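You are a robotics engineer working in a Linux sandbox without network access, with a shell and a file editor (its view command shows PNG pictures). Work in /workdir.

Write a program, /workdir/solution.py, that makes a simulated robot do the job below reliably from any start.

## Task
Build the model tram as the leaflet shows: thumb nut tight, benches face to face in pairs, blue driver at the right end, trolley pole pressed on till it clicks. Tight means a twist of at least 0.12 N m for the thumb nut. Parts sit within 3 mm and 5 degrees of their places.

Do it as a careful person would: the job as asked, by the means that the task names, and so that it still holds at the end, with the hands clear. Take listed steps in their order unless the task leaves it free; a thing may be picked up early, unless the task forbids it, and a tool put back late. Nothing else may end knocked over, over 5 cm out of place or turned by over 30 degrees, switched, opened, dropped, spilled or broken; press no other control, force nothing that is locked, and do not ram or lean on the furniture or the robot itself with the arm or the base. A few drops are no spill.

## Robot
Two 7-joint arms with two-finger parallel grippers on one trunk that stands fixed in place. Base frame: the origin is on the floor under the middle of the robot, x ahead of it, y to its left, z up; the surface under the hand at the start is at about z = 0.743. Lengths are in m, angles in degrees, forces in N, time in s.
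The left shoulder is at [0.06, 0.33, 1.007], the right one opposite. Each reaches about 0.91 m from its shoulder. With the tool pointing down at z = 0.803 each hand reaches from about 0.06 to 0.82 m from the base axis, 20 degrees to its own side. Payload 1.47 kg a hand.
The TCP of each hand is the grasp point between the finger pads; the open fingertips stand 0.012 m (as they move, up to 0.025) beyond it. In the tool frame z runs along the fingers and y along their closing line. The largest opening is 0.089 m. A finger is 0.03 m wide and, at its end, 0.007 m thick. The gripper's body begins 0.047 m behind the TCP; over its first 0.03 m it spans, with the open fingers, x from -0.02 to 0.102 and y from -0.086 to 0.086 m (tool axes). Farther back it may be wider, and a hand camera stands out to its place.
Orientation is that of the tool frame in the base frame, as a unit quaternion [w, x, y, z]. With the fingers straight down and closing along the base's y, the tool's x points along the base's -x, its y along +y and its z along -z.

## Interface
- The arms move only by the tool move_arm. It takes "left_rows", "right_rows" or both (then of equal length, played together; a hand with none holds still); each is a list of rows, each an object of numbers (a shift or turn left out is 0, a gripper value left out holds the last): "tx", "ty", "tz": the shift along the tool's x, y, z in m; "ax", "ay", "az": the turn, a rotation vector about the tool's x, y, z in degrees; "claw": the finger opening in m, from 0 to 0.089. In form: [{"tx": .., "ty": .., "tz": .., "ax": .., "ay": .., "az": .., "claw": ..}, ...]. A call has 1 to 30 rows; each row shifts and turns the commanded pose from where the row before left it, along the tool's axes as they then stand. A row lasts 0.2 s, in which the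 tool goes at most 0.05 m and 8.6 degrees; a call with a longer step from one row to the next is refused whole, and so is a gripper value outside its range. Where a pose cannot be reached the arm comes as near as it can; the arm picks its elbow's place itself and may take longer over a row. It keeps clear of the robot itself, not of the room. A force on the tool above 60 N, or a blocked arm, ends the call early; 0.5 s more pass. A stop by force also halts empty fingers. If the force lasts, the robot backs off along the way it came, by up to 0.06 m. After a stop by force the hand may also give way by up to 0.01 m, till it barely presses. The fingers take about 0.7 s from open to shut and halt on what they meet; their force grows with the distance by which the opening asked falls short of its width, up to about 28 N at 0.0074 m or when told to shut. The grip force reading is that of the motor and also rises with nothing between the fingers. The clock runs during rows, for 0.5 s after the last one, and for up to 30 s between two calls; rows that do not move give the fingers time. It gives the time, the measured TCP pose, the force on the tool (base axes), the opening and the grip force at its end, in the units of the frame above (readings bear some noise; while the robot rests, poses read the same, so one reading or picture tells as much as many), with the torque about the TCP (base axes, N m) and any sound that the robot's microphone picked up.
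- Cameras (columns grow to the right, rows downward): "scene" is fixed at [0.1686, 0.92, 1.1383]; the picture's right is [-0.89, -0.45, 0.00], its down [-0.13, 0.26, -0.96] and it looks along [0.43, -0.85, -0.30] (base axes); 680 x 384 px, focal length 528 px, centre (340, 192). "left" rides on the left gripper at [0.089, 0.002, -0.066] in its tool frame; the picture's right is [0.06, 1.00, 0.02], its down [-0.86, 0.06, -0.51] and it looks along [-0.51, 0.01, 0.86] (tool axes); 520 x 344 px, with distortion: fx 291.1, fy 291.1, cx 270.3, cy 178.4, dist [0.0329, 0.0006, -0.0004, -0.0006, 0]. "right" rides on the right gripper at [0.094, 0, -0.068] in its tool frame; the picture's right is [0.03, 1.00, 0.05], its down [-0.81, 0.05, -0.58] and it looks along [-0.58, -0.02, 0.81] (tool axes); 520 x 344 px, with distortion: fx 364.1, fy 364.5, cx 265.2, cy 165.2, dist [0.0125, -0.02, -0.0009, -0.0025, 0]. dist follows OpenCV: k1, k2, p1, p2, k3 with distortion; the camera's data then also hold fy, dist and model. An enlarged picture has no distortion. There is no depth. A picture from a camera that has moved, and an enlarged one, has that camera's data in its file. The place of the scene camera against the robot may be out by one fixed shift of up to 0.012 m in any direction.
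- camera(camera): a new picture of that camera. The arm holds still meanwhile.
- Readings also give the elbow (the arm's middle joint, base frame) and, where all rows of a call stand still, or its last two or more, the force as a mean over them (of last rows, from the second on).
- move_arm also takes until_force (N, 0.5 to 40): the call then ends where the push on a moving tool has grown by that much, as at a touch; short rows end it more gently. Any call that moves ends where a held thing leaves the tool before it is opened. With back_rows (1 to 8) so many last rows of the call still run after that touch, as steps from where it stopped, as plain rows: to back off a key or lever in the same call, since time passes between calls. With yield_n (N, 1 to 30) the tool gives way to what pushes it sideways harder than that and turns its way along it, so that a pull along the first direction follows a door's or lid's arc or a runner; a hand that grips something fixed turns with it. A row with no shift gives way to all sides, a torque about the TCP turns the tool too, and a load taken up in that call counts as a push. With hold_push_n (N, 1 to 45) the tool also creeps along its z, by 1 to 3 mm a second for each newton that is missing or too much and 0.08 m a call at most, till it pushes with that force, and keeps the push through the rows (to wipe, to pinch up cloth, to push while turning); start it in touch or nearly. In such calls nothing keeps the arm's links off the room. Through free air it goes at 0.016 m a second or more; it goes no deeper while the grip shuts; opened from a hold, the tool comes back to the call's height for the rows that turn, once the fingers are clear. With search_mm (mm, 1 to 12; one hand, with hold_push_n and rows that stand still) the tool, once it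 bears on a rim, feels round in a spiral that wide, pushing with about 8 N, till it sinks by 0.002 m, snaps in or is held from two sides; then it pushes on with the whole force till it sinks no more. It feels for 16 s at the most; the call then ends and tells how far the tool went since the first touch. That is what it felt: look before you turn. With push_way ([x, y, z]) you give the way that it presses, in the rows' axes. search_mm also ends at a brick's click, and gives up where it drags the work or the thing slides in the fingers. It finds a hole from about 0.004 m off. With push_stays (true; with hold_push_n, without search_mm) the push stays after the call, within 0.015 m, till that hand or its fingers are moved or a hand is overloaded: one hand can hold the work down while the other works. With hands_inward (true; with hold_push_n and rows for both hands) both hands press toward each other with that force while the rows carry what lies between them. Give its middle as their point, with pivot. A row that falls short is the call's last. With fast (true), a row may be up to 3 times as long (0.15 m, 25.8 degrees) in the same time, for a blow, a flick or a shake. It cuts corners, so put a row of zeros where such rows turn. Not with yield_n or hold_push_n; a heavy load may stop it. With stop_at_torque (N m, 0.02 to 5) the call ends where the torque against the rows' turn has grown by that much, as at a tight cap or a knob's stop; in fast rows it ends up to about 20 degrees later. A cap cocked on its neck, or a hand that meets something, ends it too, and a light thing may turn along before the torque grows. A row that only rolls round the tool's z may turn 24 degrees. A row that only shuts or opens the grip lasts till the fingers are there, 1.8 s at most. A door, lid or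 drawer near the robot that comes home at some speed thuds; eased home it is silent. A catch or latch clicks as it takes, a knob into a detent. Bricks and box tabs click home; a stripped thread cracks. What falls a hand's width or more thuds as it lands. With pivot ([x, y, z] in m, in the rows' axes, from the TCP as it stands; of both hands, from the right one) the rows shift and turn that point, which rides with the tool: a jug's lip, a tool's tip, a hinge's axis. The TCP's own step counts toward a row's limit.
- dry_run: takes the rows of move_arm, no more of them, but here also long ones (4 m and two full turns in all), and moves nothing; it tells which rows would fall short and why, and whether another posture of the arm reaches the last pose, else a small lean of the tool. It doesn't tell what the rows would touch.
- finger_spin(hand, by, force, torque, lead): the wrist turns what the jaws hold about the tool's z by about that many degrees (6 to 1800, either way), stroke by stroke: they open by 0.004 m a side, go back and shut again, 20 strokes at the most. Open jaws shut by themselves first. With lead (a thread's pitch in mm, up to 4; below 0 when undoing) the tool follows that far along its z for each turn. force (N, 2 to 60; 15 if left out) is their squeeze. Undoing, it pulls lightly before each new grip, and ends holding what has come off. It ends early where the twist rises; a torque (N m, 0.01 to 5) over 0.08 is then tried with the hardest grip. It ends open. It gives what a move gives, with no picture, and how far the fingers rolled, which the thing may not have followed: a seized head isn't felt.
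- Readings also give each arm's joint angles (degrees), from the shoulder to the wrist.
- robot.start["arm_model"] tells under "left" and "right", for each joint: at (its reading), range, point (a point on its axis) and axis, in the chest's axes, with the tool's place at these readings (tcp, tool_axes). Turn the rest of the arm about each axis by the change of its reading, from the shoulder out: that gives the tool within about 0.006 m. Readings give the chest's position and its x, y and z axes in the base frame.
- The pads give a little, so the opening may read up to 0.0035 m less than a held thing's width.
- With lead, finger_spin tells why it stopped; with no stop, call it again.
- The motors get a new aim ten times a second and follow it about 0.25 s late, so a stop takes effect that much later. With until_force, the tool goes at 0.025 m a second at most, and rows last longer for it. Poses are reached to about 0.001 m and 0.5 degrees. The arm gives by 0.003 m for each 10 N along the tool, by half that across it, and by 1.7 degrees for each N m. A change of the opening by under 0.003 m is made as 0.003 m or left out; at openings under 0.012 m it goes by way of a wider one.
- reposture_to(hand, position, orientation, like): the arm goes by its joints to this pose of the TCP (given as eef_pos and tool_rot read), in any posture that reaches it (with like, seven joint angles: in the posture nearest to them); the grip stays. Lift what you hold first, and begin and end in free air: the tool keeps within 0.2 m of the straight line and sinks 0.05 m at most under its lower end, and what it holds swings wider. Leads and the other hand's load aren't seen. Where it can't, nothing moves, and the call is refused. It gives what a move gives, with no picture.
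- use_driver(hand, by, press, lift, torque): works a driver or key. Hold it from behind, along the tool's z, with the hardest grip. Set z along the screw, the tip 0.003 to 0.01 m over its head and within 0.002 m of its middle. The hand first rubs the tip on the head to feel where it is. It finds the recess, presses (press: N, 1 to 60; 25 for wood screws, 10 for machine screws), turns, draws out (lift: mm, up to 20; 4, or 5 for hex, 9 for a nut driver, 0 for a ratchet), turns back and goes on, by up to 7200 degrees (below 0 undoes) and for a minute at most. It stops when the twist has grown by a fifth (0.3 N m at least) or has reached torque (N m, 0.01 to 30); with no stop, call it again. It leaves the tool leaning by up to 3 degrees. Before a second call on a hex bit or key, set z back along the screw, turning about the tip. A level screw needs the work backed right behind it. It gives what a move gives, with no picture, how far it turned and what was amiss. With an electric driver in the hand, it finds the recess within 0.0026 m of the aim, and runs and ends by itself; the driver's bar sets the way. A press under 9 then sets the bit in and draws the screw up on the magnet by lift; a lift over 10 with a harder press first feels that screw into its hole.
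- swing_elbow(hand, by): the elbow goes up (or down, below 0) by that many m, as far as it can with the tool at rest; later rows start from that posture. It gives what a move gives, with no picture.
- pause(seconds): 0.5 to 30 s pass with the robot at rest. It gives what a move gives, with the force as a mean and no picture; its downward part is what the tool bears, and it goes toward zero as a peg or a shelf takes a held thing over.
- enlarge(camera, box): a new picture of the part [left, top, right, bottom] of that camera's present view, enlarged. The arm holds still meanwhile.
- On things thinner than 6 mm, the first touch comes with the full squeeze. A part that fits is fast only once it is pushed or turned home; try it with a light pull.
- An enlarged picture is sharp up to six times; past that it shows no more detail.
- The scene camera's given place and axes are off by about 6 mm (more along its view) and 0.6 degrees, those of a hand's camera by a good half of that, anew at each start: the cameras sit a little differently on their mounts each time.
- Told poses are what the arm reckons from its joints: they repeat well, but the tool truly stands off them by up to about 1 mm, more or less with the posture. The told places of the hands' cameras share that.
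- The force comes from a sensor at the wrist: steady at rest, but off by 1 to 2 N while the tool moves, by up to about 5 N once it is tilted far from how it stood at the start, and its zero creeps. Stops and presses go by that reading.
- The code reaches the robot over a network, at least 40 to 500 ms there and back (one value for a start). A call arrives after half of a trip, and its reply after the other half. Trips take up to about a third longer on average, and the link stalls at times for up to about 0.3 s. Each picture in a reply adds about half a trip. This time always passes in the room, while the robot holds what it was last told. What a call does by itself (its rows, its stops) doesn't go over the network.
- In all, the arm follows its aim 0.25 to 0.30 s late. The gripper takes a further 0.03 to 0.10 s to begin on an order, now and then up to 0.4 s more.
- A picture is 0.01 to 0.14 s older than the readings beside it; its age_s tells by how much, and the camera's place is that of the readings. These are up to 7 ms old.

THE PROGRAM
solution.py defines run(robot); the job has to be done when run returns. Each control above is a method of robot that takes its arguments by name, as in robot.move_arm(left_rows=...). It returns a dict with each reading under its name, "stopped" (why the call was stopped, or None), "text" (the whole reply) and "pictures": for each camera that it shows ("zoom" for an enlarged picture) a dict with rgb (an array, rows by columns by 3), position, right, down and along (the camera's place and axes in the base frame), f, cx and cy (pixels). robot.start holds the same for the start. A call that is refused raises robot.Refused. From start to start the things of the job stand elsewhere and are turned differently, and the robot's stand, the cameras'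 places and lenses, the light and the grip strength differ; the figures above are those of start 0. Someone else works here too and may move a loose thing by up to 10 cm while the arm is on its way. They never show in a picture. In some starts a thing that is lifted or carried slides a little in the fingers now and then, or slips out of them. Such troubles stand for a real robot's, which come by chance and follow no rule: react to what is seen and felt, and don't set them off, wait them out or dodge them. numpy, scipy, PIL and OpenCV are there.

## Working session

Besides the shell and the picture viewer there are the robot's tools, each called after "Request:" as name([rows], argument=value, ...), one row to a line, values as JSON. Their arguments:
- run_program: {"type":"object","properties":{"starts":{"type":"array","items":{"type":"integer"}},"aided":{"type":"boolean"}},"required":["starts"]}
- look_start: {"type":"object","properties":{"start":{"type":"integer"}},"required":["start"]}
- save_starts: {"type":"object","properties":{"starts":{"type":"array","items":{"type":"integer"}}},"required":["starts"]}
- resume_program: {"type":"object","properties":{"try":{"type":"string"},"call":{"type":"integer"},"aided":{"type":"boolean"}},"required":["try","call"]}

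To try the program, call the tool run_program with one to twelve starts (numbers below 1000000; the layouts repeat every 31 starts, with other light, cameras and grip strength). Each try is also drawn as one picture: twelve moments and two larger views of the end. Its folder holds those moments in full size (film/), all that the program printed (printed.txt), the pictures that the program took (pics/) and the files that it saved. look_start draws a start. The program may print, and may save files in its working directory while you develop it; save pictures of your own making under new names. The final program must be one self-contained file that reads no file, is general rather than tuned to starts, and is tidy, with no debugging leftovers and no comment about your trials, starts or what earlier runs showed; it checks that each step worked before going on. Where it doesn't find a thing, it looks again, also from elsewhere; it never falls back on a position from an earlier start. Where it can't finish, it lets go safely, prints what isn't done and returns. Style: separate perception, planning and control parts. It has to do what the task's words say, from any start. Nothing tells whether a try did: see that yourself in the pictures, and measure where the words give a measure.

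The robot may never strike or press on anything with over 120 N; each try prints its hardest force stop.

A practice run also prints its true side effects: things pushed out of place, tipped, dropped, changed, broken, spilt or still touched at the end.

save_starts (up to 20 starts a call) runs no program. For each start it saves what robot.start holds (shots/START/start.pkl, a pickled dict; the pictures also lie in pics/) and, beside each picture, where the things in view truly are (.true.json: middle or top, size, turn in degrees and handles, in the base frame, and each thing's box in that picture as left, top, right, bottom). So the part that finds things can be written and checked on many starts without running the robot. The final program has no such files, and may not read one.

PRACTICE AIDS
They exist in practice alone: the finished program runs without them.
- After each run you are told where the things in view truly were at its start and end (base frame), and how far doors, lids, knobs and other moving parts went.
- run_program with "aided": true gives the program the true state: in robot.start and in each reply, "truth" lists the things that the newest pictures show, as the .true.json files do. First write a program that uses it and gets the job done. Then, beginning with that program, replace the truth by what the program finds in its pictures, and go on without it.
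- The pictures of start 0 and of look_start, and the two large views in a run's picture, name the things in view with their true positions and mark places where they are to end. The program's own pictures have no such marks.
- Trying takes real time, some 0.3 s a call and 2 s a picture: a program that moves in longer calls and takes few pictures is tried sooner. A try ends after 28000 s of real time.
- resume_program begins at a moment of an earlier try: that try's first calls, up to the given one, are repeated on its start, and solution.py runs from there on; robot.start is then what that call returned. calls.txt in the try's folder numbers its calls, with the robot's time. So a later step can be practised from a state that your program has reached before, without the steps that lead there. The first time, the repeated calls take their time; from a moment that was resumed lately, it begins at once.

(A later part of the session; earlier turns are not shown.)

```bash
cd /workdir; cat src/f_plan.py
```

```text
# ======================================================================================
# Planning: grips, places to set things down, handovers and viewpoints
# ======================================================================================

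SPREAD = 14.0
BACKED_OFF = shift(z=-45)


class World:
    """What is believed of the table: the loose things on it, and the parts built in, by seat name."""

    def __init__(self, table):
        self.table, self.loose, self.model, self.reserved = table, [], {}, []

    def bodies(self, but=None):
        return [body for body in [*self.loose, *self.model.values(), self.table.leaflet] if body and body is not but]

    def known(self, but=None):
        return [body for body in self.bodies(but) if body.kind != 'stray']

    def terrain(self, but=None):
        return Terrain(self.table, self.bodies(but))

    def of_kind(self, kind):
        return [body for body in self.loose if body.kind == kind]

    def left_to_build(self, kind):
        return COUNTS[kind] - sum(body.kind == kind for body in self.model.values())

    def is_short_of(self, kind):
        return kind != 'full rack' and len(self.of_kind(kind)) < self.left_to_build(kind)

    def note(self, new):
        """Takes in a body that was seen, in place of any stray that stood for it."""
        self.loose = [body for body in self.loose if not new.is_same(body) and
                      (body.kind != 'stray' or norm((body.middle - new.middle)[:2]) > body.shape.radius)] + [new]

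    def forget(self, lost):
        """Drops a body that is not where it was; the rack and the sides in it go together."""
        racks = [rack for rack in self.of_kind('rack') if norm((rack.middle - lost.middle)[:2]) < 30]
        self.loose = [body for body in self.loose if body is not lost
                      and all(norm((rack.middle - body.middle)[:2]) > 30 for rack in racks)]

    def place_of(self, seat):
        return self.model[seat.base].pose @ seat.pose

    def fill(self, seat):
        self.model[seat.name] = Body(seat.kind, self.place_of(seat))

    def assembly(self, name, whole=False, but=None):
        """A part joined with those that sit on it, or with the whole model; and all other bodies."""
        base = self.model[name]
        names = [name, *[seat.name for seat in SEATS if whole or seat.base == name]]
        parts = [part for key, part in self.model.items() if key in names and part is not but]
        shape = Assembly([part.at(inv(base.pose) @ part.pose) for part in parts])
        return Body(base.kind, base.pose, shape), [body for body in self.known() if body not in parts]

    def move_model(self, part, pose):
        """Moves the whole model so that one of its parts gets a pose."""
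        change = pose @ inv(part.pose)
        for body in self.model.values():
            body.pose = change @ body.pose


@dataclass
class Grips:
    """Tool poses in a part's frame, with the width held and a cost for each."""
    poses: np.ndarray
    widths: np.ndarray
    costs: np.ndarray

    def best(self, more_costs, count=None):
        """Some of the grips that stay possible with more costs, the cheapest first."""
        costs = self.costs + more_costs
        kept = cheapest(costs, count)
        return Grips(self.poses[kept], self.widths[kept], costs[kept])


@dataclass
class Plan:
    """An arm takes a body with a grip and brings it to its seat (ending) or to a goal: a free spot or the other hand."""
    cost: float
    side: str
    body: Body
    grip: np.ndarray
    width: float
    goal: np.ndarray = None
    ending: np.ndarray = None
    onward: 'Plan' = None
    skew: float = 0.0

    @property
    def tool(self):
        return skewed(self.body, self.skew) @ self.grip


def skewed(body, skew):
    """A body's pose after fingers that close askew have turned it on the spot."""
    return nudge(body.pose, np.r_[0, 0, 0, Z * skew], body.middle)


@functools.cache
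def moving_grips(kind):
    """Grips from all around a part's pinches in which only the pads touch it."""
    shape, found = SHAPES[kind], []
    for point, axis, width in PINCHES[kind]:
        frame = shift(*point)
        along = unit(np.cross(axis, np.cross(axis, Z if abs(axis[2]) < 0.8 else Y)))
        frame[:3, :3] = np.c_[np.cross(axis, along), axis, along]
        hands = [hand_at(width + extra).shape for extra in (1, SPREAD)]
        is_small = width < 10 or shape.radius < 25
        asides, depths = ((0, -8, 8, -12.5, 12.5), (2, 3.5, 6, 10)) if is_small else ((0, -8, 8), (3, 6, 10))
        for lean, flip, depth, aside in itertools.product(range(0, 360, 15), (0, 180), depths, asides):
            grip = frame @ turn(Y * lean) @ turn(Z * flip) @ shift(aside, 0, depth - tip_length(width))
            points = apply(inv(grip), shape.skin)
            points = points[points[:, 2] < 26]
            if all(hand.distance(points).min() > 0.1 for hand in hands):
                lever = norm((point - shape.middle)[:2])
                found.append((grip, width, 6 / depth + abs(aside) / 8 + lever / 30 + (6 if width == 6 else 0)))
    return Grips(*map(np.array, zip(*found)))


@functools.cache
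def seating_grips(kind):
    """The grips with which a part can be built in, and for each the part's pose against its seat."""
    tip, width = SEATING_GRIPS[kind]
    found = [(likeness @ shift(*tip) @ turn(Z * flip) @ DOWN @ shift(z=-tip_length(width)), width, 0.0, inv(likeness))
             for flip in (0, 180) for likeness in likenesses(kind)]
    *grips, endings = map(np.array, zip(*found))
    return Grips(*grips), endings


@functools.cache
def handover_costs(kind):
    """For each moving grip and each seating grip, a cost for how narrowly the two hands miss each other."""
    grips, (seatings, _) = moving_grips(kind), seating_grips(kind)
    costs = np.full((len(grips.poses), len(seatings.poses)), np.inf)
    for k, n in np.ndindex(costs.shape) if SHAPES[kind].radius > 35 else ():
        giving, taking = hand_at(round(grips.widths[k]) + 8), hand_at(seatings.widths[n] + SPREAD)
        between = inv(seatings.poses[n]) @ grips.poses[k]
        room = min(taking.shape.distance(apply(between, giving.fingers[::3])).min(),
                   taking.shape.distance(apply(between, giving.body)).min() - 3)
        costs[k, n] = 12 / room + 2 * max(0, -between[2, 2]) if room > 2.5 else np.inf
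    return costs


def entry_costs(kind, place, tools, side):
    """An arm's strain in each way of entry, given the tool's poses with the part seated."""
    return np.array([Posture(place @ slanted(entry) @ inv(place) @ tools, side).strain + 0.05 * rank
                     for rank, entry in enumerate(ENTRIES.get(kind, [()]))])


def best_entry(arm, place):
    kind = arm.load.kind
    return ENTRIES.get(kind, [()])[entry_costs(kind, place, place @ inv(arm.load.pose), arm.side).argmin()]


def lean_costs(tools):
    lean = np.degrees(np.arccos(np.clip(-tools[..., 2, 2], -1, 1)))
    return np.where((lean < 68) & (np.abs(tools[..., 2, 1]) < 0.75), lean / 20 + (lean / 50) ** 4, np.inf)


def effort(tools, side):
    """The cost of an arm's tool poses near the table: strain and lean, and infinite out of reach."""
    return Posture(tools, side).strain + lean_costs(tools)


def barred_by_table(grips, pose, level=0.0):
    """Infinite for the grips on a part in which the hand would meet the table, else zero."""
    tools, lowest = pose @ grips.poses, np.zeros(len(grips.poses))
    for width in np.unique(grips.widths):
        some = grips.widths == width
        lowest[some] = (tools[some, 2, :3] @ hand_at(round(width)).shape.hull.T).min(1) + tools[some, 2, 3]
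    return np.where(lowest > level + 0.6, 0, np.inf)


def cheapest(costs, limit=None):
    """The flat indices of the lowest finite costs, the lowest first."""
    order = np.argsort(costs, axis=None)[:limit]
    return order[np.isfinite(costs.ravel()[order])]


def in_order(costs, limit=None):
    return zip(*np.unravel_index(cheapest(costs, limit), costs.shape))


def by_cost(plans):
    return sorted(plans, key=lambda plan: plan.cost)


class Planner:
    """Finds ways to bring one loose body to its seat, or to other places on the table."""

    def __init__(self, world, body, ignored=None, kept_free=(), skew=0.0):
        others = [other for other in world.bodies(body) if other is not ignored]
        self.world, self.body, self.kind, self.skew = world, body, body.kind, skew
        self.terrain, self.ground = Terrain(world.table, others), Terrain(world.table, [*others, *world.reserved, *kept_free])

    def _fits(self, tool, width, side):
        approach = np.array([tool, tool @ shift(z=-20), tool @ BACKED_OFF])
        return self.terrain.headroom(tool, width, side) > 0.4 \
            and self.terrain.headroom(approach, width + SPREAD, side).min() > 0.4

    def _pick_costs(self, grips, side):
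        """What it costs an arm to take the body where it lies with each grip."""
        tools = skewed(self.body, self.skew) @ grips.poses
        costs = effort(tools, side) + barred_by_table(grips, self.body.pose, self.world.table.level - 0.2)
        for k in cheapest(costs + grips.costs):
            costs[k] += 0 if self._fits(tools[k], grips.widths[k], side) else np.inf
        return costs

    def _picks(self):
        return {side: self._pick_costs(moving_grips(self.kind), side) for side in SIDES}

    def _seating_costs(self, seat, side):
        """What it costs an arm to build the part in with each seating grip."""
        place, (grips, endings) = self.world.place_of(seat), seating_grips(self.kind)
        held = endings @ grips.poses
        room = self.terrain.headroom(shift(z=seat.depth + 25) @ place @ held, grips.widths[0], side)
        looking = Posture(shift(z=20) @ lookouts(self.world, seat)[:, None] @ held, side).strain.min(0)
        looks_outward = (seat.pose @ held)[:, 0, 0] * seat.pose[0, 3] < -40
        costs = np.maximum(looking, entry_costs(self.kind, place, place @ held, side).min(0)) + 1.5 * looks_outward
        lacks_help = self.kind == 'nut' and next(holding_down(self.world, OTHER[side]), None) is None
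        return np.where((room < -20) | lacks_help, np.inf, costs)

    def direct(self, seat):
        (grips, endings), plans = seating_grips(self.kind), []
        for side in SIDES:
            costs = self._seating_costs(seat, side) + self._pick_costs(grips, side)
            plans += [Plan(costs[k], side, self.body, grips.poses[k], grips.widths[k], ending=endings[k])
                      for k in cheapest(costs, 3)]
        return by_cost(plans)

    def spots(self, up):
        """Resting poses on free parts of the table, with a cost for distance and lack of room."""
        body, table = self.body, self.world.table
        grid = np.array(list(itertools.product(range(320, 800, 40), range(-600, 640, 40), [table.level])))
        room = self.ground.free_radius(grid) - body.shape.radius * (0.6 if body.shape.radius > 60 else 1)
        grid, room = grid[room > 14], room[room > 14]
        turned = np.array([resting(self.kind, up, yaw, np.zeros(3)) for yaw in range(0, 360, 30)])
        poses = (np.array([shift(*spot) for spot in grid]).reshape(-1, 1, 4, 4) @ turned).reshape(-1, 4, 4)
        costs = np.repeat(norm(grid - body.middle) / 200 + 40 / room, len(turned))
        points = apply_each(poses, body.shape.skin[::3])
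        free = (self.ground.above(points * (1, 1, 0) + Z * table.level, 22) > -1) & (table.edge_gap(points).min(-1) > 30) \
            & (norm(points - apply(body.pose, body.shape.skin[::3])).max(-1) > 8)
        return poses[free], costs[free]

    def moves(self, goals, goal_costs):
        """Plans that set the body down at one of some poses, which all have the same direction up."""
        plans = []
        for side in SIDES:
            near = cheapest(np.where(norm(goals[:, :3, 3] - shoulder(side)) < 830, goal_costs, np.inf), 900)
            near = np.r_[near[:100], near[100::5]]
            if not len(near):
                continue
            grips = moving_grips(self.kind)
            standing = lean_costs(goals[0] @ grips.poses) + barred_by_table(grips, goals[0], self.world.table.level)
            grips, taken = grips.best(self._picks[side] + standing, 240), set()
            tools = goals[near, None] @ grips.poses
            total = goal_costs[near, None] + grips.costs + Posture(tools, side).strain
            for row, k in in_order(total, 1500):
                if len(taken) < 12 and not {('goal', row), ('grip', k)} & taken and self._fits(tools[row, k], grips.widths[k], side):
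                    taken |= {('goal', row), ('grip', k)}
                    plans.append(Plan(total[row, k], side, self.body, grips.poses[k], grips.widths[k], goals[near[row]]))
        return by_cost(plans)

    def set_downs(self, arm):
        """Free places where an arm can stand what it holds, the best first."""
        spots = [(goals @ release, costs + cost) for up in faces(self.kind)
                 for goals, costs in [self.spots(up)] for cost, release in releases(self.kind, up)
                 if len(goals) and np.isfinite(lean_costs(goals[0] @ release @ inv(arm.load.pose)))]
        goals, costs = (np.concatenate(column) for column in zip(self.spots(self.body.pose[2, :3]), *spots))
        tools = goals @ inv(arm.load.pose)
        return (goals[k] for k in cheapest(costs + effort(tools, arm.side), 600)
                if self._fits(shift(z=8) @ tools[k], arm.width, arm.side))

    def _onward_grips(self, seat, rank, side):
        """The grips with which an arm gets the part on from a face: to its seat, the other hand or an easier face."""
        ups = faces(self.kind)
        rests = [resting(self.kind, up, 0, np.zeros(3)) for up in ups]
        if ups[rank][2] == 1:
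            grips, costs = seating_grips(self.kind)[0], self._seating_costs(seat, side)
        else:
            grips = moving_grips(self.kind)
            costs = (handover_costs(self.kind) + self._seating_costs(seat, OTHER[side])).min(1)
            for up, rest in zip(ups[:rank], rests) if self.kind != 'pole' else ():
                for cost, release in releases(self.kind, up):
                    turned = cost + lean_costs(rest @ release @ grips.poses) + barred_by_table(grips, rest @ release)
                    costs = np.minimum(costs, turned + 8 * (up[2] < 1))
        return grips.best(costs + lean_costs(rests[rank] @ grips.poses) + barred_by_table(grips, rests[rank]), 30)

    def stagings(self, seat, rank):
        """Plans that lay the body on one of its faces, at a spot from where it can be got on."""
        up, grips, picks = faces(self.kind)[rank], moving_grips(self.kind), np.minimum(*self._picks.values())
        rest, ways = resting(self.kind, up, 0, np.zeros(3)), releases(self.kind, up)
        ways = [ways[k] for k in cheapest(np.array([
            cost + (grips.costs + picks + lean_costs(rest @ release @ grips.poses) + barred_by_table(grips, rest @ release)).min()
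            for cost, release in ways]), 3)]
        goals, costs = self.spots(up)
        onward = np.full(len(goals), np.inf)
        for side in SIDES if ways else ():
            grips = self._onward_grips(seat, rank, side)
            total = grips.costs + Posture(goals[:, None] @ grips.poses, side).strain
            for row in cheapest(costs + total.min(1, initial=np.inf), 700):
                k = total[row].argmin()
                if total[row, k] < onward[row] and self._fits(goals[row] @ grips.poses[k], grips.widths[k], side):
                    onward[row] = total[row, k]
        return by_cost(plan for cost, release in ways for plan in self.moves(goals @ release, costs + cost + 1.5 * onward + 4))

    def handovers(self, seat):
        """Plans in which one hand lifts the body and the other takes it over with a seating grip."""
        grips, (seatings, endings), plans = moving_grips(self.kind), seating_grips(self.kind), []
        for giver, taker in OTHER.items():
            pairs = (grips.costs + self._picks[giver])[:, None] + handover_costs(self.kind) + self._seating_costs(seat, taker)
            for k, n in in_order(pairs, 4):
                for cost, meeting in self._meetings(giver, grips.poses[k], taker, seatings.poses[n]):
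                    onward = Plan(0, taker, self.body, seatings.poses[n], seatings.widths[n], ending=endings[n])
                    plans.append(Plan(pairs[k, n] + cost, giver, self.body, grips.poses[k], grips.widths[k], meeting,
                                      onward=onward))
        return by_cost(plans)

    def _meetings(self, giver, giving, taker, taking):
        """Poses of a part, low over free table, that both hands reach with their grips."""
        level, inward = self.world.table.level, -SIDES[taker]
        grid = np.array(list(itertools.product(range(400, 720, 40), range(-240, 280, 40), (level + 90, level + 170))))
        costs = 60 / np.clip(self.ground.free_radius(grid), 10, 80) + np.abs(grid[:, 1]) / 200 + (grid[:, 2] - level) / 60
        best = np.argsort(costs)[:40]
        turned = np.array([turn(Z * yaw) @ turn(X * inward * lean) @ turn(Z * roll) @ DOWN for yaw, lean, roll in
                           itertools.product(range(-60, 61, 20), range(25, 105, 15), range(0, 360, 20))])
        takes = np.array([shift(*spot) for spot in grid[best]])[:, None] @ turned
        parts = takes @ inv(taking)
        gives = parts @ giving
        total = costs[best, None] + Posture(takes, taker).strain + Posture(gives, giver).strain \
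            + 3 * norm(takes[..., :3, 2] - unit(inward * Y - Z)) + 3 * norm(gives[..., :3, 2] + unit(inward * Y + Z))
        clear = ((total[k], parts[k]) for k in in_order(total, 400)
                 if min(self.terrain.headroom(takes[k], 40, taker), self.terrain.headroom(gives[k], 40, giver),
                        self.terrain.above(apply(parts[k], self.body.shape.skin), 22)) > 30)
        return itertools.islice(clear, 0, 30, 15)

    def plans(self, seat):
        """Plans that bring the body to its seat or nearer to it, the best first."""
        ways = [functools.partial(self.stagings, rank=rank) for rank in range(len(faces(self.kind)))]
        ways.insert(self.kind != 'pole', self.handovers)
        return (replace(plan, skew=self.skew) for way in [self.direct, *ways] for plan in way(seat))


def holding_down(world, side):
    """Poses in which a shut hand bears on a corner of the plinth, clear of the other one that turns over its middle."""
    plinth, hand, terrain = world.model['plinth'], hand_at(0), world.terrain()
    leaning = np.array([turn(Z * way) @ turn(Y * lean) @ turn(Z * roll) @ DOWN for way, lean, roll in
                        itertools.product(range(0, 360, 20), (25, 35, 45, 55), range(0, 360, 30))])
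    tips = [points[points[:, 2] < points[:, 2].min() + 0.1].mean(0) for points in apply_each(leaning, hand.fingers)]
    tools = np.array([shift(*corner - tip) @ pose for corner in apply(plinth.pose, PLINTH_CORNERS)
                      for tip, pose in zip(tips, leaning)])
    points = apply_each(tools, np.vstack([hand.body, hand.wrist])) - plinth.pose[:3, 3]
    room = (norm(points[..., :2]) - np.interp(points[..., 2], (60, 130), (60, 130))).min(1)
    posture, past_other_arm = Posture(tools, side), SIDES[side] * unit(np.cross(Z, plinth.middle - shoulder(OTHER[side])))
    apart = (posture.wrist - plinth.middle) @ past_other_arm - 150
    costs = np.where((room > 0) & (apart > 0), effort(tools, side) + 20 / room.clip(1, 40) + 100 / apart.clip(1, 120), np.inf)
    return (tools[k] for k in cheapest(costs) if terrain.headroom(tools[k], 0, side, (8, 8)) > -1)


def in_the_way(body, places):
    """Whether a body lies too near each of some places of the plinth."""
    margin = {'floor': 18, 'truck': 22, 'wheelset': 22, 'tray': 10, 'peg': 10, 'stray': 10, 'leaflet': 70}.get(body.kind, 32)
    local = (apply(body.pose, body.shape.skin[::2])[:, :2] - places[:, None, :2, 3]) @ places[:, :2, :2]
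    return (np.abs(local) < SHAPES['plinth'].high[:2] + margin).all(-1).any(-1)


def work_places(world, plinth):
    """Places for the plinth, its present one first, with costs for poor reach, for clearing and for the move."""
    table = world.table
    moves = np.array(list(itertools.product(range(420, 700, 20), range(-200, 220, 20), range(-90, 91, 15))))
    places = np.array([plinth.pose, *[shift(x, y, table.level) @ turn(Z * (heading(plinth.pose[:, 0]) + yaw))
                                      for x, y, yaw in moves]])
    costs = np.r_[0, 3 + norm(moves[:, :2] - plinth.middle[:2]) / 150 + np.abs(moves[:, 2]) / 90]
    tools = np.array([shift(x, 0, 175) @ turn(Z * flip) @ DOWN for x in (-95, 0, 95) for flip in (0, 180)])
    strains = np.array([Posture(places[:, None] @ tools, side).strain for side in SIDES])
    costs += np.minimum(strains, 4).mean((0, 2)) * 4
    costs += np.where(np.isfinite(strains.reshape(2, -1, 3, 2).min((0, 3))).all(1), 0, 100)
    edge = table.edge_gap(apply_each(places, plinth.shape.hull)).min(-1)
    costs += np.where(edge > 20, 60 / np.clip(edge, 20, 100), 100)
    for body in world.bodies(plinth):
        movable = body.kind not in (*FIXTURES, 'side')
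        costs[1:] += in_the_way(body, places[1:]) * ((2.5 if body.shape.radius > 30 else 1.5) if movable else 1000)
    return places, np.where(costs < 500, costs, np.inf)


def viewpoint(mount, target, distance, attitude, above_middle=0.15):
    """The tool pose of a given attitude whose camera sees a target from a distance, clear of the fingers."""
    camera = attitude @ mount
    return shift(*(target - distance * unit(camera[:3, :3] @ (0, -above_middle, 1)) - camera[:3, 3])) @ attitude


def attitude(yaw, tilt, ahead=0):
    """A tool that points down with its camera toward yaw; tilt steepens the view, ahead leans it along x."""
    return turn(Y * -ahead) @ turn(Z * yaw) @ turn(Y * -tilt) @ DOWN


def viewpoints(terrain, arm, target, distance, yaw, tilt):
    """Reachable viewpoints for a target with room below them, the nearest to the wished one first."""
    changes = np.array(list(itertools.product(range(-180, 180, 15), (-15, 0, 15, 30), (0, 15, 30), (0, 60))))
    tools = np.array([viewpoint(arm.mount, target, distance + farther, attitude(yaw + around, tilt + steeper, ahead))
                      for around, steeper, ahead, farther in changes])
    costs = Posture(tools, arm.side).strain + norm(changes / (15, 15, 20, 60))
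    return (tools[k] for k in cheapest(costs) if terrain.headroom(tools[k], arm.opening, arm.side, (22, 22)) > 14)


def lookouts(world, seat):
    """Poses of a held part, clear above the model, in which the hand's camera sees past it to its seat."""
    part = Body(seat.kind, world.place_of(seat))
    rise = max(body.hull[:, 2].max() for body in world.model.values()) + 12 - part.hull[:, 2].min()
    aside = 58 if seat.kind in ('truck', 'floor', 'roof') else 0
    return np.array([part.pose @ shift(0, end * aside, rise) for end in ENDS])


def easiest_first(tools, side):
    return tools[cheapest(Posture(tools, side).strain + norm(tools[:, :2, 3]) / 1000)]
```

```bash
cd /workdir; cat src/h_eyes.py
```

```text
# ======================================================================================
# Control: looking at things
# ======================================================================================

class Eyes:
    """Carries the hand cameras to where they are needed and keeps the world up to date."""
    STATIONS = ((60, 90, 15), (290, -90, 22), (500, -90, 5))
    MORE_STATIONS = ((560, -60, 0), (400, 60, 25), (170, -60, 25), (0, 45, 15))
    CALIBRATION_VIEWS = ((115, 25), (70, -12), (20, 30), (-20, -12), (-70, 30), (-115, -5))

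    def __init__(self, rig, world):
        self.rig, self.world, self.table = rig, world, world.table
        self.doubted, self.refuted = set(), []

    def _tour(self, sides, stations):
        """Takes each arm to high places over its half of the table, and yields it at each."""
        for side, (y, yaw, tilt) in itertools.product(sides, stations):
            arm, outward = self.rig.use(side), SIDES[side]
            arm.open_wide()
            with contextlib.suppress(Setback):
                self.rig.reach_any(arm, (viewpoint(arm.mount, np.array([620, outward * (y - inward), self.table.level]),
                                                   490, attitude(outward * yaw, tilt, 17), 0) for inward in (0, 60, 120)))
                yield arm

    def _circle(self, target, distance, angles):
        """Takes the nearer arm around a target, and yields it at each pair of roll and tilt."""
        for around, tilt in angles:
            arm = self.rig.nearest(target)
            arm.open_wide()
            self._look_at(arm, target, distance, heading(target - shoulder(arm.side)) + around, tilt)
            yield arm

    def _look_at(self, arm, target, distance, yaw, tilt):
        self.rig.reach_any(arm, viewpoints(self.world.terrain(), arm, target, distance, yaw, tilt))

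    def get_bearings(self):
        """Finds the table's outline and height, and calibrates both cameras on the tram's floor."""
        self.table.shots, views, sightings = [], {side: [] for side in SIDES}, []
        for arm in self._tour(SIDES, self.STATIONS):
            arm.correction = np.eye(4)
            evidence = Evidence(arm.picture(), [])
            views[arm.side].append(evidence.view)
            self.table.add(evidence)
            sightings += [Sighting([evidence], body, AT_ANY_LEVEL) for blob in evidence.blobs()
                          for _, body in guesses(evidence, blob, ['floor'], [self.table.level])[:1]]
        floor = max(sightings, key=lambda sighting: sighting.score + 0.3 * min(0.7, sighting.shown), default=None)
        if not floor or floor.score < 0.62:
            raise Setback("the tram's floor was not seen")
        self.table.outline()
        levels = [self._calibrate(self.rig.use(side), floor.body) for side in reversed(SIDES)]
        for side, arm in self.rig.arms.items():
            for view in views[side]:
                view.pose = view.pose @ arm.correction
        self.table.level = np.mean(levels)
        self.table.outline()

    def _calibrate(self, arm, floor):
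        """Corrects an arm's camera from views all around the floor, and returns the height that it lies at."""
        fits = []
        for roll, tilt in self.CALIBRATION_VIEWS:
            yaw = heading(floor.middle - shoulder(arm.side)) + SIDES[arm.side] * roll
            self._look_at(arm, floor.middle, 230 + 4 * max(0, 10 - tilt), yaw, tilt)
            view = arm.picture(floor.hull)
            rough = Fit(floor, [view], freedom=AT_ANY_LEVEL, reach=14)
            fits.append(Fit(rough.body, [view], freedom=ANY_POSE, reach=2))
            floor = rough.body if fits[-1].quality > 0.6 else floor
        fits = [fit for fit in fits if fit.quality > 0.6]
        if len(fits) < 5:
            raise Setback(f'the {arm.side} camera could not be calibrated')
        arm.correction, pose = calibrate(fits)
        return pose[2, 3]

    def survey(self):
        """Looks over the table, from more places while anything is missing."""
        for arm in self._grand_tour():
            self.scan(arm)
            if not any(map(self.world.is_short_of, COUNTS)):
                return

    def _grand_tour(self):
        return itertools.chain(self._tour(SIDES, self.STATIONS), self._tour(SIDES, self.MORE_STATIONS))

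    def search(self, kind, point=None):
        """Looks around a point, or else everywhere, for a missing part that may lie any way and on anything."""
        world, leads, followed = self.world, [], []
        self.doubted.add(kind)
        if point is not None:
            point = np.r_[point[:2], world.terrain().height(point) + 12]
            leads.append((0.3, point))
        for arm in self._grand_tour() if point is None else self._circle(point, 350, ((60, 15), (-60, 15), (0, 15))):
            evidence = self.scan(arm)
            leads += clues(evidence, kind, self.table) if world.is_short_of(kind) else []
            new = (spot for strength, spot in sorted(leads, key=lambda lead: -lead[0]) if strength > 0.2
                   and all(norm(spot - old) > 15 + SHAPES[kind].radius / 4 for old in followed))
            for spot in itertools.islice(new, 2):
                if world.is_short_of(kind):
                    followed.append(spot)
                    self._follow_up(kind, spot)
            if not world.is_short_of(kind) or point is None and world.of_kind(kind):
                return

    def _follow_up(self, kind, spot):
        body = self._pin_down(kind, spot, 15 + SHAPES[kind].radius / 2, self.world.known())
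        if body:
            body.examined = kind not in MARKS
            self.world.note(body)

    def _pin_down(self, kind, spot, spread, known):
        """Looks at a spot from three sides, and returns the part that lies there in whatever way, or None."""
        radius = SHAPES[kind].radius
        evidences = [Evidence(arm.picture(spot + (radius + spread + 8) * np.vstack([np.eye(3), -np.eye(3)])), known)
                     for arm in self._circle(spot, 200 + radius, ((100, -15), (0, 0), (-100, -15)))]
        body = find_in_any_pose(evidences, kind, spot, spread)
        return body and body.at(at_rest(body, self.table.level))

    def scan(self, arm):
        """Takes in all that a camera sees from where it is, and returns the evidence of its wide view."""
        world, level = self.world, self.table.level
        wide = Evidence(arm.picture(), world.known())
        world.loose = [body for body in world.loose if not wide.denies(body)]
        kinds = [kind for kind in COUNTS if world.left_to_build(kind)]
        wide.explain(world.known())
        for blob in wide.blobs():
            spot = wide.view.on_level(blob.mean(0), level)
            if not wide.is_worth_a_look(blob, spot) or self.table.edge_gap(spot) < 0:
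                continue
            corners = wide.view.on_level([blob.min(0) - 10, blob.max(0) + 10], level)
            close = Evidence(arm.picture(corners), world.known())
            for body in recognise(close, kinds, level):
                if (world.is_short_of(body.kind) or not self.doubted) and not any(map(body.is_same, self.refuted)):
                    world.note(body)
            wide.explain(world.known())
            if wide.covered[blob[:, 1], blob[:, 0]].mean() < 0.2 and any(close.sharpness(b) > 0.4 for b in close.main_blobs()):
                world.note(stray(wide.view, blob, level))
        return wide

    def doubt(self, body):
        self.doubted.add(body.kind)
        body.examined = False

    def examine(self, body):
        """Looks closer where needed: at how a part that may have fallen lies, at a mark, or into the rack."""
        if body.examined:
            return
        if body.kind in (*self.doubted, 'pole'):
            found = self._pin_down(body.kind, body.middle, 12, self.world.known(body))
            if not found:
                self.refuted.append(body)
                self._give_up_on(body)
            body.pose = found.pose
        if body.kind in MARKS:
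            self._read_mark(body)
        if body.kind == 'rack':
            self._check_slots(body)
        body.examined = True

    def _give_up_on(self, body):
        self.world.forget(body)
        raise Lost(f'the {body.kind} is not where it was', body.kind, body.middle)

    def _fit_or_forget(self, body, views, freedom, reach):
        fit = Fit(body, views, self.world.known(body), freedom, reach)
        paints, _ = Evidence(views[-1], self.world.known(body)).rate(fit.body)
        if fit.quality + paints < 1.15 or fit.quality < (0.45 if body.kind in self.doubted else 0.55):
            self._give_up_on(body)
        return fit.pose

    def _read_mark(self, body):
        arm = self.rig.nearest(body.middle)
        arm.open_wide()
        outward = heading(body.middle - shoulder(arm.side))
        for face in sorted(ENDS, key=lambda face: abs(abs(wrap(heading(face * body.pose[:3, 1]) - outward)) - 110)):
            self._look_at(arm, apply(body.pose, face * body.shape.high * Y), 240, heading(face * body.pose[:3, 1]), 0)
            view, others = arm.picture(body.surroundings(6)), self.world.known(body)
            body.pose = self._fit_or_forget(body, [view], RESTING, 5)
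            front, back = sorted((body.pose, body.pose @ ABOUT_FACE[body.kind]), key=lambda p: apply(inv(p), view.eye)[1])
            strength = mark_strength(view, body.at(front), others)
            if strength is not None:
                body.pose = Fit(body.at(front if strength > 0.3 else back), [view], others, RESTING, 2).pose
                return
        raise Setback(f'the front of the {body.kind} cannot be seen')

    def _check_slots(self, rack):
        arm = self.rig.nearest(rack.middle)
        arm.open_wide()
        outward = heading(rack.middle - shoulder(arm.side))
        self._look_at(arm, rack.middle, 260, outward + wrap(2 * (heading(rack.pose[:, 1]) - outward)) / 2, 0)
        self.world.forget(rack)
        evidence = Evidence(arm.picture(rack.surroundings(55)), self.world.known())
        best = max((Sighting([evidence], Body('rack', rack.pose, shape), reach=7)
                    for shape in VARIANTS['rack'] + VARIANTS['full rack']), key=lambda sighting: sighting.score)
        for body in best.body.members() if best.is_sound else ():
            body.examined = body.kind == 'rack'
            self.world.note(body)

    def locate(self, arm, body):
        """Finds the exact pose of a loose body in front of the hand."""
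        looks_round = body.kind in FIGURES and abs(body.pose[2, 2]) > 0.9
        freedom = RESTING * (1, 1, 1, 1, 1, 0.001 if looks_round else 1)
        body.pose = self._fit_or_forget(body, [arm.picture(body.surroundings(10))], freedom, 7)

    def find_model(self):
        """Looks for the model from high above, in case that it was moved."""
        model, others = self.world.assembly('plinth', True)
        for arm in self._circle(model.middle, 420, ((0, 15), (50, 15), (-50, 15))):
            sighting = find_again(Evidence(arm.picture(), others), model)
            if sighting.is_sound:
                self.world.move_model(self.world.model['plinth'], sighting.body.pose)
                return
        raise Setback('the model cannot be found')

    def check_load(self, arm, views, freedom=IN_FINGERS):
        """Finds how the held part sits in the fingers; it may have slid."""
        held, others, axes = arm.carried, self.world.known(), arm.pose[:3, :3]
        steady = Fit(held, views, others, freedom, 2, axes)
        slid = Fit(held, views, others, SLIDING, 10, axes)
        best = slid if slid.quality > steady.quality + 0.08 else steady
        if best.quality < 0.35 or not arm.holds():
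            raise Setback(f'the {held.kind} does not sit right in the fingers')
        arm.load.pose = inv(arm.pose) @ best.pose

    def line_up(self, arm, seat, first):
        """Finds, in the same pictures, the held part and what it goes on."""
        if first:
            plinth = self.world.model['plinth']
            self.world.move_model(plinth, shift(z=self.table.level - plinth.pose[2, 3]) @ plinth.pose)
        (base, others), held = self.world.assembly(seat.base), arm.carried
        views = [arm.picture()]
        if held.shape.radius < 50:
            views.append(arm.picture(np.vstack([held.hull, held.at(self.world.place_of(seat)).surroundings(8)])))
        self.check_load(arm, views)
        fit = Fit(base, views, [*others, arm.carried], *((NUDGED, 6) if first else (UNMOVED, 1.5)))
        if fit.quality > 0.55:
            self.world.move_model(self.world.model[seat.base], fit.pose)
        elif first:
            raise Lost('the model is not where it was', 'plinth', base.middle)

    def check_seated(self, arm, seat):
        """Makes sure that a part which was let go sits in its place, in doubt from two more sides."""
        part = self.world.model[seat.name]
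        if self._is_seated(part, seat, [arm.picture(part.surroundings(20))]):
            return
        self.find_model()
        views = [arm.picture(part.surroundings(20)) for arm in self._circle(part.middle, 230, ((60, 10), (-60, 10)))]
        if not self._is_seated(part, seat, views):
            del self.world.model[seat.name]
            raise Lost(f'the {seat.name} does not sit in its place', seat.kind, part.middle)

    def _is_seated(self, part, seat, views):
        world = self.world
        base, others = world.assembly(seat.base, but=part)
        below = Fit(base, views, others, NUDGED, 4)
        if below.quality > 0.5 and below.count > 80:
            world.move_model(world.model[seat.base], below.pose)
        snug, free = (Fit(part, views, world.known(part), freedom, reach) for freedom, reach in ((SEATED, 2), (LET_GO, 5)))
        fit = free if free.quality > snug.quality + 0.15 else snug
        if fit.quality < 0.5 or not sits_at(fit.body, part.pose):
            return False
        part.pose = shift(*fit.pose[:2, 3], part.pose[2, 3]) @ turn(Z * (heading(fit.pose[:, 1]) - 90))
        return True
```

```bash
cd /workdir; cat src/i_hands.py src/g_control.py
```

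```text
# ======================================================================================
# Control: taking, handing over, setting down and building in
# ======================================================================================

class Hands:
    """Carries out plans, checking each step by touch and by sight."""
    STROKE, PITCH = 240.0, 1.0
    ASTRIDE = 9.0
    PECKS = [0.45 * np.sqrt(k) * apply(turn(Z * 137.5 * k), X)[:2] for k in range(20)]

    def __init__(self, rig, eyes, world):
        self.rig, self.eyes, self.world = rig, eyes, world

    def take(self, plan):
        arm, body = self.rig.use(plan.side), plan.body
        arm.set_opening(plan.width + SPREAD)
        expected = plan.tool
        self.rig.reach(arm, expected @ BACKED_OFF)
        self.eyes.locate(arm, body)
        if norm(gap(plan.tool, expected)) > 7:
            raise Changed(f'the {body.kind} lies a little differently')
        self._grasp(arm, plan)
        self.world.loose.remove(body)
        arm.follow([shift(z=14) @ arm.aim], 5)
        return arm

    def _grasp(self, arm, plan):
        body, tool = plan.body, plan.tool
        arm.settle(tool @ BACKED_OFF, 1)
        touched = arm.feel(tool @ shift(z=-5), 5) or arm.feel(tool, 1.5)
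        if touched and norm(gap(arm.pose, tool)[:3]) > 3:
            self._back_off(arm)
            raise Setback(f'the fingers met something on their way to the {body.kind}')
        if touched:
            arm.follow([shift(z=1.5) @ arm.aim])
        arm.width = plan.width
        arm.set_opening(0)
        if not arm.holds():
            self._let_go(arm)
            raise Setback(f'the fingers did not close on the {body.kind}')
        nominal = inv(plan.grip)
        arm.load = body.at(nudge(nominal, gap(inv(arm.pose) @ tool, np.eye(4)) * (1, 0, 1, 0, 1, 0), np.zeros(3)))

    def _back_off(self, arm):
        arm.follow([within_reach(arm.aim @ BACKED_OFF, arm.side)], 12)

    def _let_go(self, arm):
        arm.load = None
        arm.set_opening(arm.width + 10)
        self._back_off(arm)

    def hand_over(self, giver, plan):
        """Lets the other hand take the held part, and returns that arm."""
        onward, taker = plan.onward, self.rig.arms[plan.onward.side]
        self.eyes.check_load(giver, [giver.picture(giver.carried.surroundings(10))])
        self.rig.reach(giver, plan.goal @ inv(giver.load.pose))
        taker.set_opening(onward.width + SPREAD)
        self.rig.reach(taker, giver.carried.pose @ onward.grip @ BACKED_OFF, [giver.hand, giver.carried])
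        views = [arm.picture(giver.carried.surroundings(10)) for arm in (giver, taker)]
        views[1].fingers += views[0].fingers
        self.eyes.check_load(giver, views)
        self._grasp(taker, replace(onward, body=giver.carried))
        self._let_go(giver)
        giver.follow([shift(0, 70 * SIDES[giver.side], 30) @ giver.aim])
        self.rig.park(giver)
        self.eyes.check_load(taker, [taker.picture(taker.carried.surroundings(5))], HANDED_OVER)
        return taker

    def set_down(self, arm, plan):
        """Stands the held part on the table; if it was turned over, it will be looked at again."""
        goal = plan.goal
        self.rig.reach(arm, shift(z=22) @ goal @ inv(arm.load.pose))
        self.eyes.check_load(arm, [arm.picture(arm.carried.surroundings(10))])
        arm.settle(shift(z=10) @ goal @ inv(arm.load.pose), 1)
        body = self._lower(arm, goal)
        body.examined = True
        if goal[2, :3] @ plan.body.pose[2, :3] < 0.999:
            self.eyes.doubt(body)

    def put_away(self, arm, on_the_spot):
        """Frees a hand after a setback, feeling its way down from well above the table."""
        if not on_the_spot:
            goals = Planner(self.world, arm.carried).set_downs(arm)
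            self.rig.reach_any(arm, (shift(z=40) @ goal @ inv(arm.load.pose) for goal in goals))
        return self._lower(arm, shift(z=self.world.table.level - arm.carried.hull[:, 2].min()) @ arm.carried.pose)

    def _lower(self, arm, goal):
        arm.feel(shift(z=-5) @ goal @ inv(arm.load.pose), 1.5, 3)
        body = arm.load.at(shift(*(arm.carried.pose - goal)[:2, 3]) @ goal)
        self.world.note(body)
        self._let_go(arm)
        return body

    def build_in(self, arm, seat, plan):
        """Brings the held part over its seat, lowers it in and lets go."""
        arm.clicked = False
        likeness = inv(plan.ending)
        arm.load.pose = arm.load.pose @ likeness
        self.rig.reach_any(arm, easiest_first(lookouts(self.world, seat) @ inv(arm.load.pose), arm.side))
        self.eyes.line_up(arm, seat, True)
        if not is_grip_usable(seat.kind, gap(arm.load.pose, inv(plan.grip) @ likeness)):
            raise Setback(f'the {seat.name} slid too far in the fingers')
        entry = best_entry(arm, self.world.place_of(seat))
        hover = self._tool_over(arm, seat, seat.depth + 4, slanted(entry, (-1.5, -1.5)))
        arm.settle(shift(z=arm.pose[2, 3] - hover[2, 3]) @ hover, 1)
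        if arm.feel(hover, 4):
            raise Setback(f'the {seat.name} met something above its place')
        self._insert(arm, seat, entry)
        if seat.kind == 'nut':
            self._tighten(arm, seat)
        elif seat.kind == 'pole':
            self._press_on(arm, seat)
        else:
            self.world.fill(seat)
            self._let_go(arm)
            self.eyes.check_seated(arm, seat)

    def _tool_over(self, arm, seat, height, slant=np.eye(4)):
        return shift(z=height) @ self.world.place_of(seat) @ slant @ inv(arm.load.pose)

    def _height(self, arm, seat):
        return arm.carried.pose[2, 3] - self.world.place_of(seat)[2, 3]

    def _insert(self, arm, seat, entry):
        """Lowers the part till it bears, at slightly different spots till it sinks as far as it goes without force."""
        for attempt, (x, y) in enumerate(self.PECKS[:6] if entry else self.PECKS):
            if entry or attempt % 5 == 0:
                self.eyes.line_up(arm, seat, False)
            if entry:
                self._slip_in(arm, seat, entry, (1.5, 2.2, 3)[attempt % 3])
                arm.feel(self._tool_over(arm, seat, -5), 1.5)
            else:
                arm.settle(self._tool_over(arm, seat, seat.depth + 3, shift(x, y)), 2)
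                arm.feel(self._tool_over(arm, seat, -5, shift(x, y)), 1.5)
            if self._height(arm, seat) < LOOSE_HEIGHTS.get(seat.kind, 0) + 2.7:
                return
            arm.follow([shift(z=4) @ arm.aim])
        raise Setback(f'the {seat.name} does not go in')

    def _slip_in(self, arm, seat, entry, leeway):
        """Dips a corner of the foot into its pocket, then slides it to each wall in turn and rights it there."""
        offsets, shares = [-leeway, -leeway], [1, 1]
        slants = [slanted(entry, offsets)]
        dipped = self._tool_over(arm, seat, 0, slants[0])
        arm.settle(shift(z=seat.depth + 2.5) @ dipped, 1)
        arm.feel(shift(z=-3) @ dipped, 1.2, 3)
        height = arm.pose[2, 3] - dipped[2, 3] - 1
        for k in range(len(entry)):
            for offsets[k], shares[k] in ((leeway / 2, 1), (leeway, 0), (0, 0)):
                slants.append(slanted(entry, offsets, shares))
        arm.follow([nudge(self._tool_over(arm, seat, height, slant), arm.offset) for slant in slants], 1)

    def _tighten(self, arm, seat):
        """Screws the nut tight while the other hand keeps the plinth from turning along."""
        helper = self._hold_down(arm)
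        if self._screw_down(arm, seat):
            self.world.fill(seat)
        with contextlib.suppress(Setback):
            self._let_go(arm)
            helper.follow([shift(z=10) @ helper.aim], 5)
            self._back_off(helper)
            self.rig.park(arm)
            self.eyes.find_model()
        if seat.name not in self.world.model:
            raise GiveUp('the thumb nut does not get tight')

    def _hold_down(self, turning):
        helper = self.rig.arms[OTHER[turning.side]]
        helper.set_opening(0)
        tools = holding_down(self.world, helper.side)
        self.rig.reach_any(helper, (shift(z=10) @ tool @ BACKED_OFF for tool in tools), [turning.hand])
        helper.settle(helper.aim @ inv(BACKED_OFF), 1)
        if not helper.feel(shift(z=-16) @ helper.pose, 1.5):
            raise Setback('the plinth was not felt')
        helper.keep_pressing(14)
        return helper

    def _screw_down(self, arm, seat):
        """Turns the nut down its post stroke by stroke, and tells whether it got tight."""
        height = self._height(arm, seat)
        for _ in range(20):
            with contextlib.suppress(Setback):
                arm.set_opening(arm.width + 10)
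                arm.twist(30 * round((arm.roll - self.STROKE / 2) / 30), 23)
                arm.settle(shift(*self.world.place_of(seat)[:3, 3] + Z * height - arm.carried.pose[:3, 3]) @ arm.pose, 1)
                roll, unloaded = arm.roll, arm.torque[2]
                arm.set_opening(0)
                arm.twist(self.STROKE, 6 if height < 1.5 else 20, stop_at_torque=0.12)
                height = max(0.0, height - self.PITCH * (roll - arm.roll) / 360)
                if height < 2 and (arm.stopped or arm.torque[2] - unloaded > 0.08) and self._draw_tight(arm, unloaded):
                    return True
        return False

    def _draw_tight(self, arm, unloaded):
        """Turns on in small steps till the nut bears a twist well over the one asked for, as read at rest."""
        for twist in np.linspace(0.2, 0.15, 20):
            if arm.roll < -140:
                break
            arm.twist(4, 2)
            if arm.torque[2] - unloaded > twist:
                return True
        return False

    def _press_on(self, arm, seat):
        """Presses the pole till it clicks: in the grip, and if that slips, with the fingertips astride its rod."""
        foot = self.world.place_of(seat)[:3, 3]
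        on_top = shift(*foot + Z * (14.5 + tip_length(self.ASTRIDE)) - arm.pose[:3, 3]) @ arm.pose
        arm.press_till_click((10, 17, 24))
        for attempt in range(4):
            if arm.clicked:
                self.world.fill(seat)
                return self._back_off(arm) if attempt else self._let_go(arm)
            with contextlib.suppress(Setback):
                if arm.load:
                    self._let_go(arm)
                arm.settle(shift(z=20) @ on_top, 2)
                arm.set_opening(self.ASTRIDE)
                arm.feel(shift(z=-8) @ on_top, 1.5)
                arm.press_till_click((24, 31, 38, 45, 45))
        raise GiveUp('the trolley pole does not click')


# ======================================================================================
# Control: one arm with its gripper and camera
# ======================================================================================

class Setback(Exception):
    """A step did not work out; it may be tried again."""


class Changed(Setback):
    """A plan no longer fits what is seen."""


class Lost(Setback):
    """A part is no longer at the point where it was."""

    def __init__(self, reason, kind, point):
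        super().__init__(reason)
        self.kind, self.point = kind, point


class GiveUp(Exception):
    """The job cannot be finished."""


def camera_pose(picture):
    left, _, right = np.linalg.svd(np.array([picture['right'], picture['down'], picture['along']]).T)
    pose = shift(*1000 * np.asarray(picture['position']))
    pose[:3, :3] = left @ right
    return pose


def rows_through(start, poses, stride=49.0, twist=8.5):
    """The rows of move_arm that lead from a pose through others, in steps of limited size."""
    rows = []
    for pose in poses:
        way = inv(start) @ pose
        rotation = rotvec_of(way)
        count = max(1, int(np.ceil(norm(way[:3, 3]) / stride - 1e-6)), int(np.ceil(norm(rotation) / twist)))
        for done in range(count):
            step = np.r_[apply(turn(-rotation * done / count), way[:3, 3]) / 1000, rotation] / count
            rows.append(dict(zip(('tx', 'ty', 'tz', 'ax', 'ay', 'az'), step.tolist())))
        start = pose
    return rows


class Arm:
    """Moves one hand, keeping track of the pose it was told (aim) and the one it reads (pose)."""

    def __init__(self, robot, side):
        self.robot, self.side, self.clicked = robot, side, False
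        self._read(robot.start)
        self.aim, self.offset = self.pose, np.zeros(6)
        self.lens = robot.start['pictures'].get(side) or robot.camera(camera=side)['pictures'][side]
        self.told_mount = inv(self.pose) @ camera_pose(self.lens)
        self.correction, self.green = np.eye(4), None
        self.load, self.width = None, 0.0

    def _read(self, reply):
        side = self.side
        self.pose = shift(*1000 * np.asarray(reply[f'{side}_eef_pos']))
        self.pose[:3, :3] = Rotation.from_quat(np.roll(reply[f'{side}_tool_rot'], -1)).as_matrix()
        self.force = np.asarray(reply[f'{side}_ft_force'], float)
        self.torque = np.asarray(reply[f'{side}_ft_torque'], float)
        self.opening = 1000 * reply[f'{side}_opening']
        self.joints = np.asarray(reply[f'{side}_joint angles'], float)
        self.roll = SIDES[side] * self.joints[6]
        self.elbow = 1000 * np.asarray(reply[f'{side}_elbow'])
        self.stopped = reply['stopped']
        self.clicked |= bool(re.search('heard:.*(snap|click)', reply['text']))

    @property
    def mount(self):
        return self.told_mount @ self.correction

    @property
    def hand(self):
        return Body('hand', self.pose, hand_at(round(self.opening)).shape)

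    @property
    def carried(self):
        return self.load.at(self.pose @ self.load.pose)

    def play(self, rows, **options):
        """Runs rows, and tells whether all of them ran."""
        for first in range(0, len(rows), 30):
            self._read(self.robot.move_arm(**{f'{self.side}_rows': rows[first:first + 30]}, **options))
            if self.stopped:
                self.aim, self.offset = self.pose, np.zeros(6)
                return False
        return True

    def follow(self, poses, stride=49.0):
        """Goes through poses in free air."""
        rows = rows_through(self.aim, poses, stride) + [{}]
        self.aim = poses[-1]
        finished = self.play(rows)
        self.check_grip()
        if not finished:
            raise Setback(f'the {self.side} arm was stopped: {self.stopped}')
        miss = gap(self.pose, self.aim)
        if norm(miss[:3]) > 8 or norm(miss[3:]) > 3:
            self.aim = self.pose
            raise Setback(f'the {self.side} arm fell short')

    def can_follow(self, poses):
        some = [poses[k] for k in np.unique(np.linspace(0, len(poses) - 1, 28).round().astype(int))]
        reply = self.robot.dry_run(**{f'{self.side}_rows': rows_through(self.aim, some, 2000, 180)})
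        return 'every row is in reach' in reply['text']

    def settle(self, goal, tries=3):
        """Goes to a near goal, and learns from a few tries how far the arm stands off its aim there."""
        offsets = [gap(self.aim, self.pose)]
        for _ in range(tries):
            aim = nudge(goal, np.mean(offsets, 0))
            self.follow([shift(z=3) @ aim, aim, aim], 10)
            offsets.append(gap(self.aim, self.pose))
        self.offset = np.mean(offsets, 0)

    def feel(self, goal, stride, force=4.0):
        """Goes straight toward a near goal, and tells whether it touched something on the way."""
        aim = nudge(goal, self.offset)
        rows, self.aim = rows_through(self.aim, [aim], stride), aim
        finished = self.play(rows, until_force=force)
        self.check_grip()
        return not finished

    def press_till_click(self, forces):
        """Pushes along the tool with one force after the other till a click is heard, and eases off."""
        for force in forces:
            if not self.clicked:
                self.play([{}] * 15, hold_push_n=force)
        self.play([{}] * 15, hold_push_n=1)
        self.aim, self.offset = self.pose, np.zeros(6)

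    def keep_pressing(self, force):
        """Pushes straight down, and goes on with that till the hand is moved again."""
        self.play([{}] * 12, hold_push_n=force, push_way=(-self.pose[2, :3]).tolist(), push_stays=True)
        self.aim, self.offset = self.pose, np.zeros(6)

    def travel(self, poses, table):
        """Follows a route leg by leg; on long ways the elbow drifts to a side, and is put back up in between."""
        while poses:
            if self._is_askew(table):
                self.follow(poses[:1])
                self._straighten()
            count = int(np.clip((table.wall_gap(self.elbow) - 90) / 9, 4, 15))
            self.follow(poses[:count], 25 if self.load else 49)
            poses = poses[count:]

    def _is_askew(self, table):
        way, elbow = unit(Posture(self.pose, self.side).wrist - shoulder(self.side)), self.elbow - shoulder(self.side)
        hinge = unit(np.cross(Z, way))
        outward = SIDES[self.side] * heading((elbow @ np.cross(way, hinge), elbow @ hinge))
        return abs(self.joints[2]) > 40 or not -25 < outward < (6 if table.wall_gap(self.elbow) < 135 else 25)

    def _straighten(self):
        goal = within_reach(shift(z=70) @ self.aim, self.side)
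        posture, like = Posture(goal, self.side), self.joints * (0, 1, 0, 1, 0, 1, 0)
        like[[0, 4, 6]] = SIDES[self.side] * np.array([-heading(posture.wrist - shoulder(self.side)), posture.twist, posture.roll])
        with contextlib.suppress(self.robot.Refused):
            self._read(self.robot.reposture_to(
                hand=self.side, position=(goal[:3, 3] / 1000).tolist(), like=like.tolist(),
                orientation=np.roll(Rotation.from_matrix(goal[:3, :3]).as_quat(), 1).tolist()))
            self.aim = self.pose if self.stopped else goal

    def twist(self, angle, rate, **options):
        """Rolls the tool about its own axis, and tells whether it got all the way."""
        self.aim, count = self.aim @ turn(Z * angle), int(abs(angle) / rate) + 1
        return self.play([{'az': angle / count}] * count, **options)

    def set_opening(self, opening):
        self.play([{'claw': float(np.clip(opening, 0, WIDEST)) / 1000}])

    def open_wide(self):
        if self.opening < WIDEST - 4:
            self.set_opening(WIDEST)

    def holds(self):
        """Whether the fingers stand at the width of what they should hold."""
        return max(0.5, self.width - 3.5) < self.opening < self.width + 2

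    def check_grip(self):
        if self.load and ('left the tool' in (self.stopped or '') or self.opening < min(3.0, 0.3 * self.width)):
            dropped, self.load = self.carried, None
            raise Lost(f'the {dropped.kind} slipped out of the fingers', dropped.kind, dropped.middle)

    def picture(self, points=None):
        """A view through the hand's camera: all that it sees, or enlarged around points."""
        lens = self.lens
        size = np.array(lens['rgb'].shape[1::-1])
        low, high = np.zeros(2), size
        if points is not None:
            local = apply(inv(self.pose @ self.mount), points)
            flat = np.clip(local[:, :2] / np.maximum(local[:, 2:], 1), -1.2, 1.2)
            pixels = flat * (1 + lens['dist'][0] * dot(flat, flat)) * lens['f'] + (lens['cx'], lens['cy'])
            low, high = np.clip(pixels.min(0) - 2, 0, size), np.clip(pixels.max(0) + 2, 0, size)
        half = size / 2 * np.clip(((high - low) / size).max(), 0.17, 1)
        middle = np.clip((low + high) / 2, half, size - half)
        box = np.rint(np.r_[middle - half, middle + half]).astype(int).tolist()
        picture = self.robot.enlarge(camera=self.side, box=box)['pictures']['zoom']
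        view = View(picture, camera_pose(picture) @ self.correction, fingers_at(self.pose, self.opening), self.green)
        self.green = view.green
        return view


class Rig:
    """Both arms over the table: while one works, the other waits at its own side."""

    def __init__(self, robot, world):
        self.world, self.arms = world, {side: Arm(robot, side) for side in SIDES}

    def use(self, side):
        for arm in self.arms.values():
            if arm.side != side:
                self.park(arm)
        return self.arms[side]

    def nearest(self, point):
        return self.use('left' if point[1] > 0 else 'right')

    def park(self, arm):
        goal = waiting_pose(self.world.table, arm.side)
        if norm(gap(arm.aim, goal)) > 10:
            self.reach(arm, goal)

    def reach_any(self, arm, goals, obstacles=()):
        """Goes over the things on the table to an early one of some poses, skipping more of them after each failure."""
        terrain = Terrain(self.world.table, [*self.world.bodies(), *obstacles])
        for number, goal in zip(range(129), goals):
            poses = number in (0, 1, 2, 4, 8, 16, 32, 64, 128) and terrain.route(arm, goal)
            if poses and arm.can_follow(poses):
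                return arm.travel(poses, self.world.table)
        raise Setback(f'the {arm.side} arm has no way to its goal')

    def reach(self, arm, goal, obstacles=()):
        self.reach_any(arm, [goal], obstacles)
```

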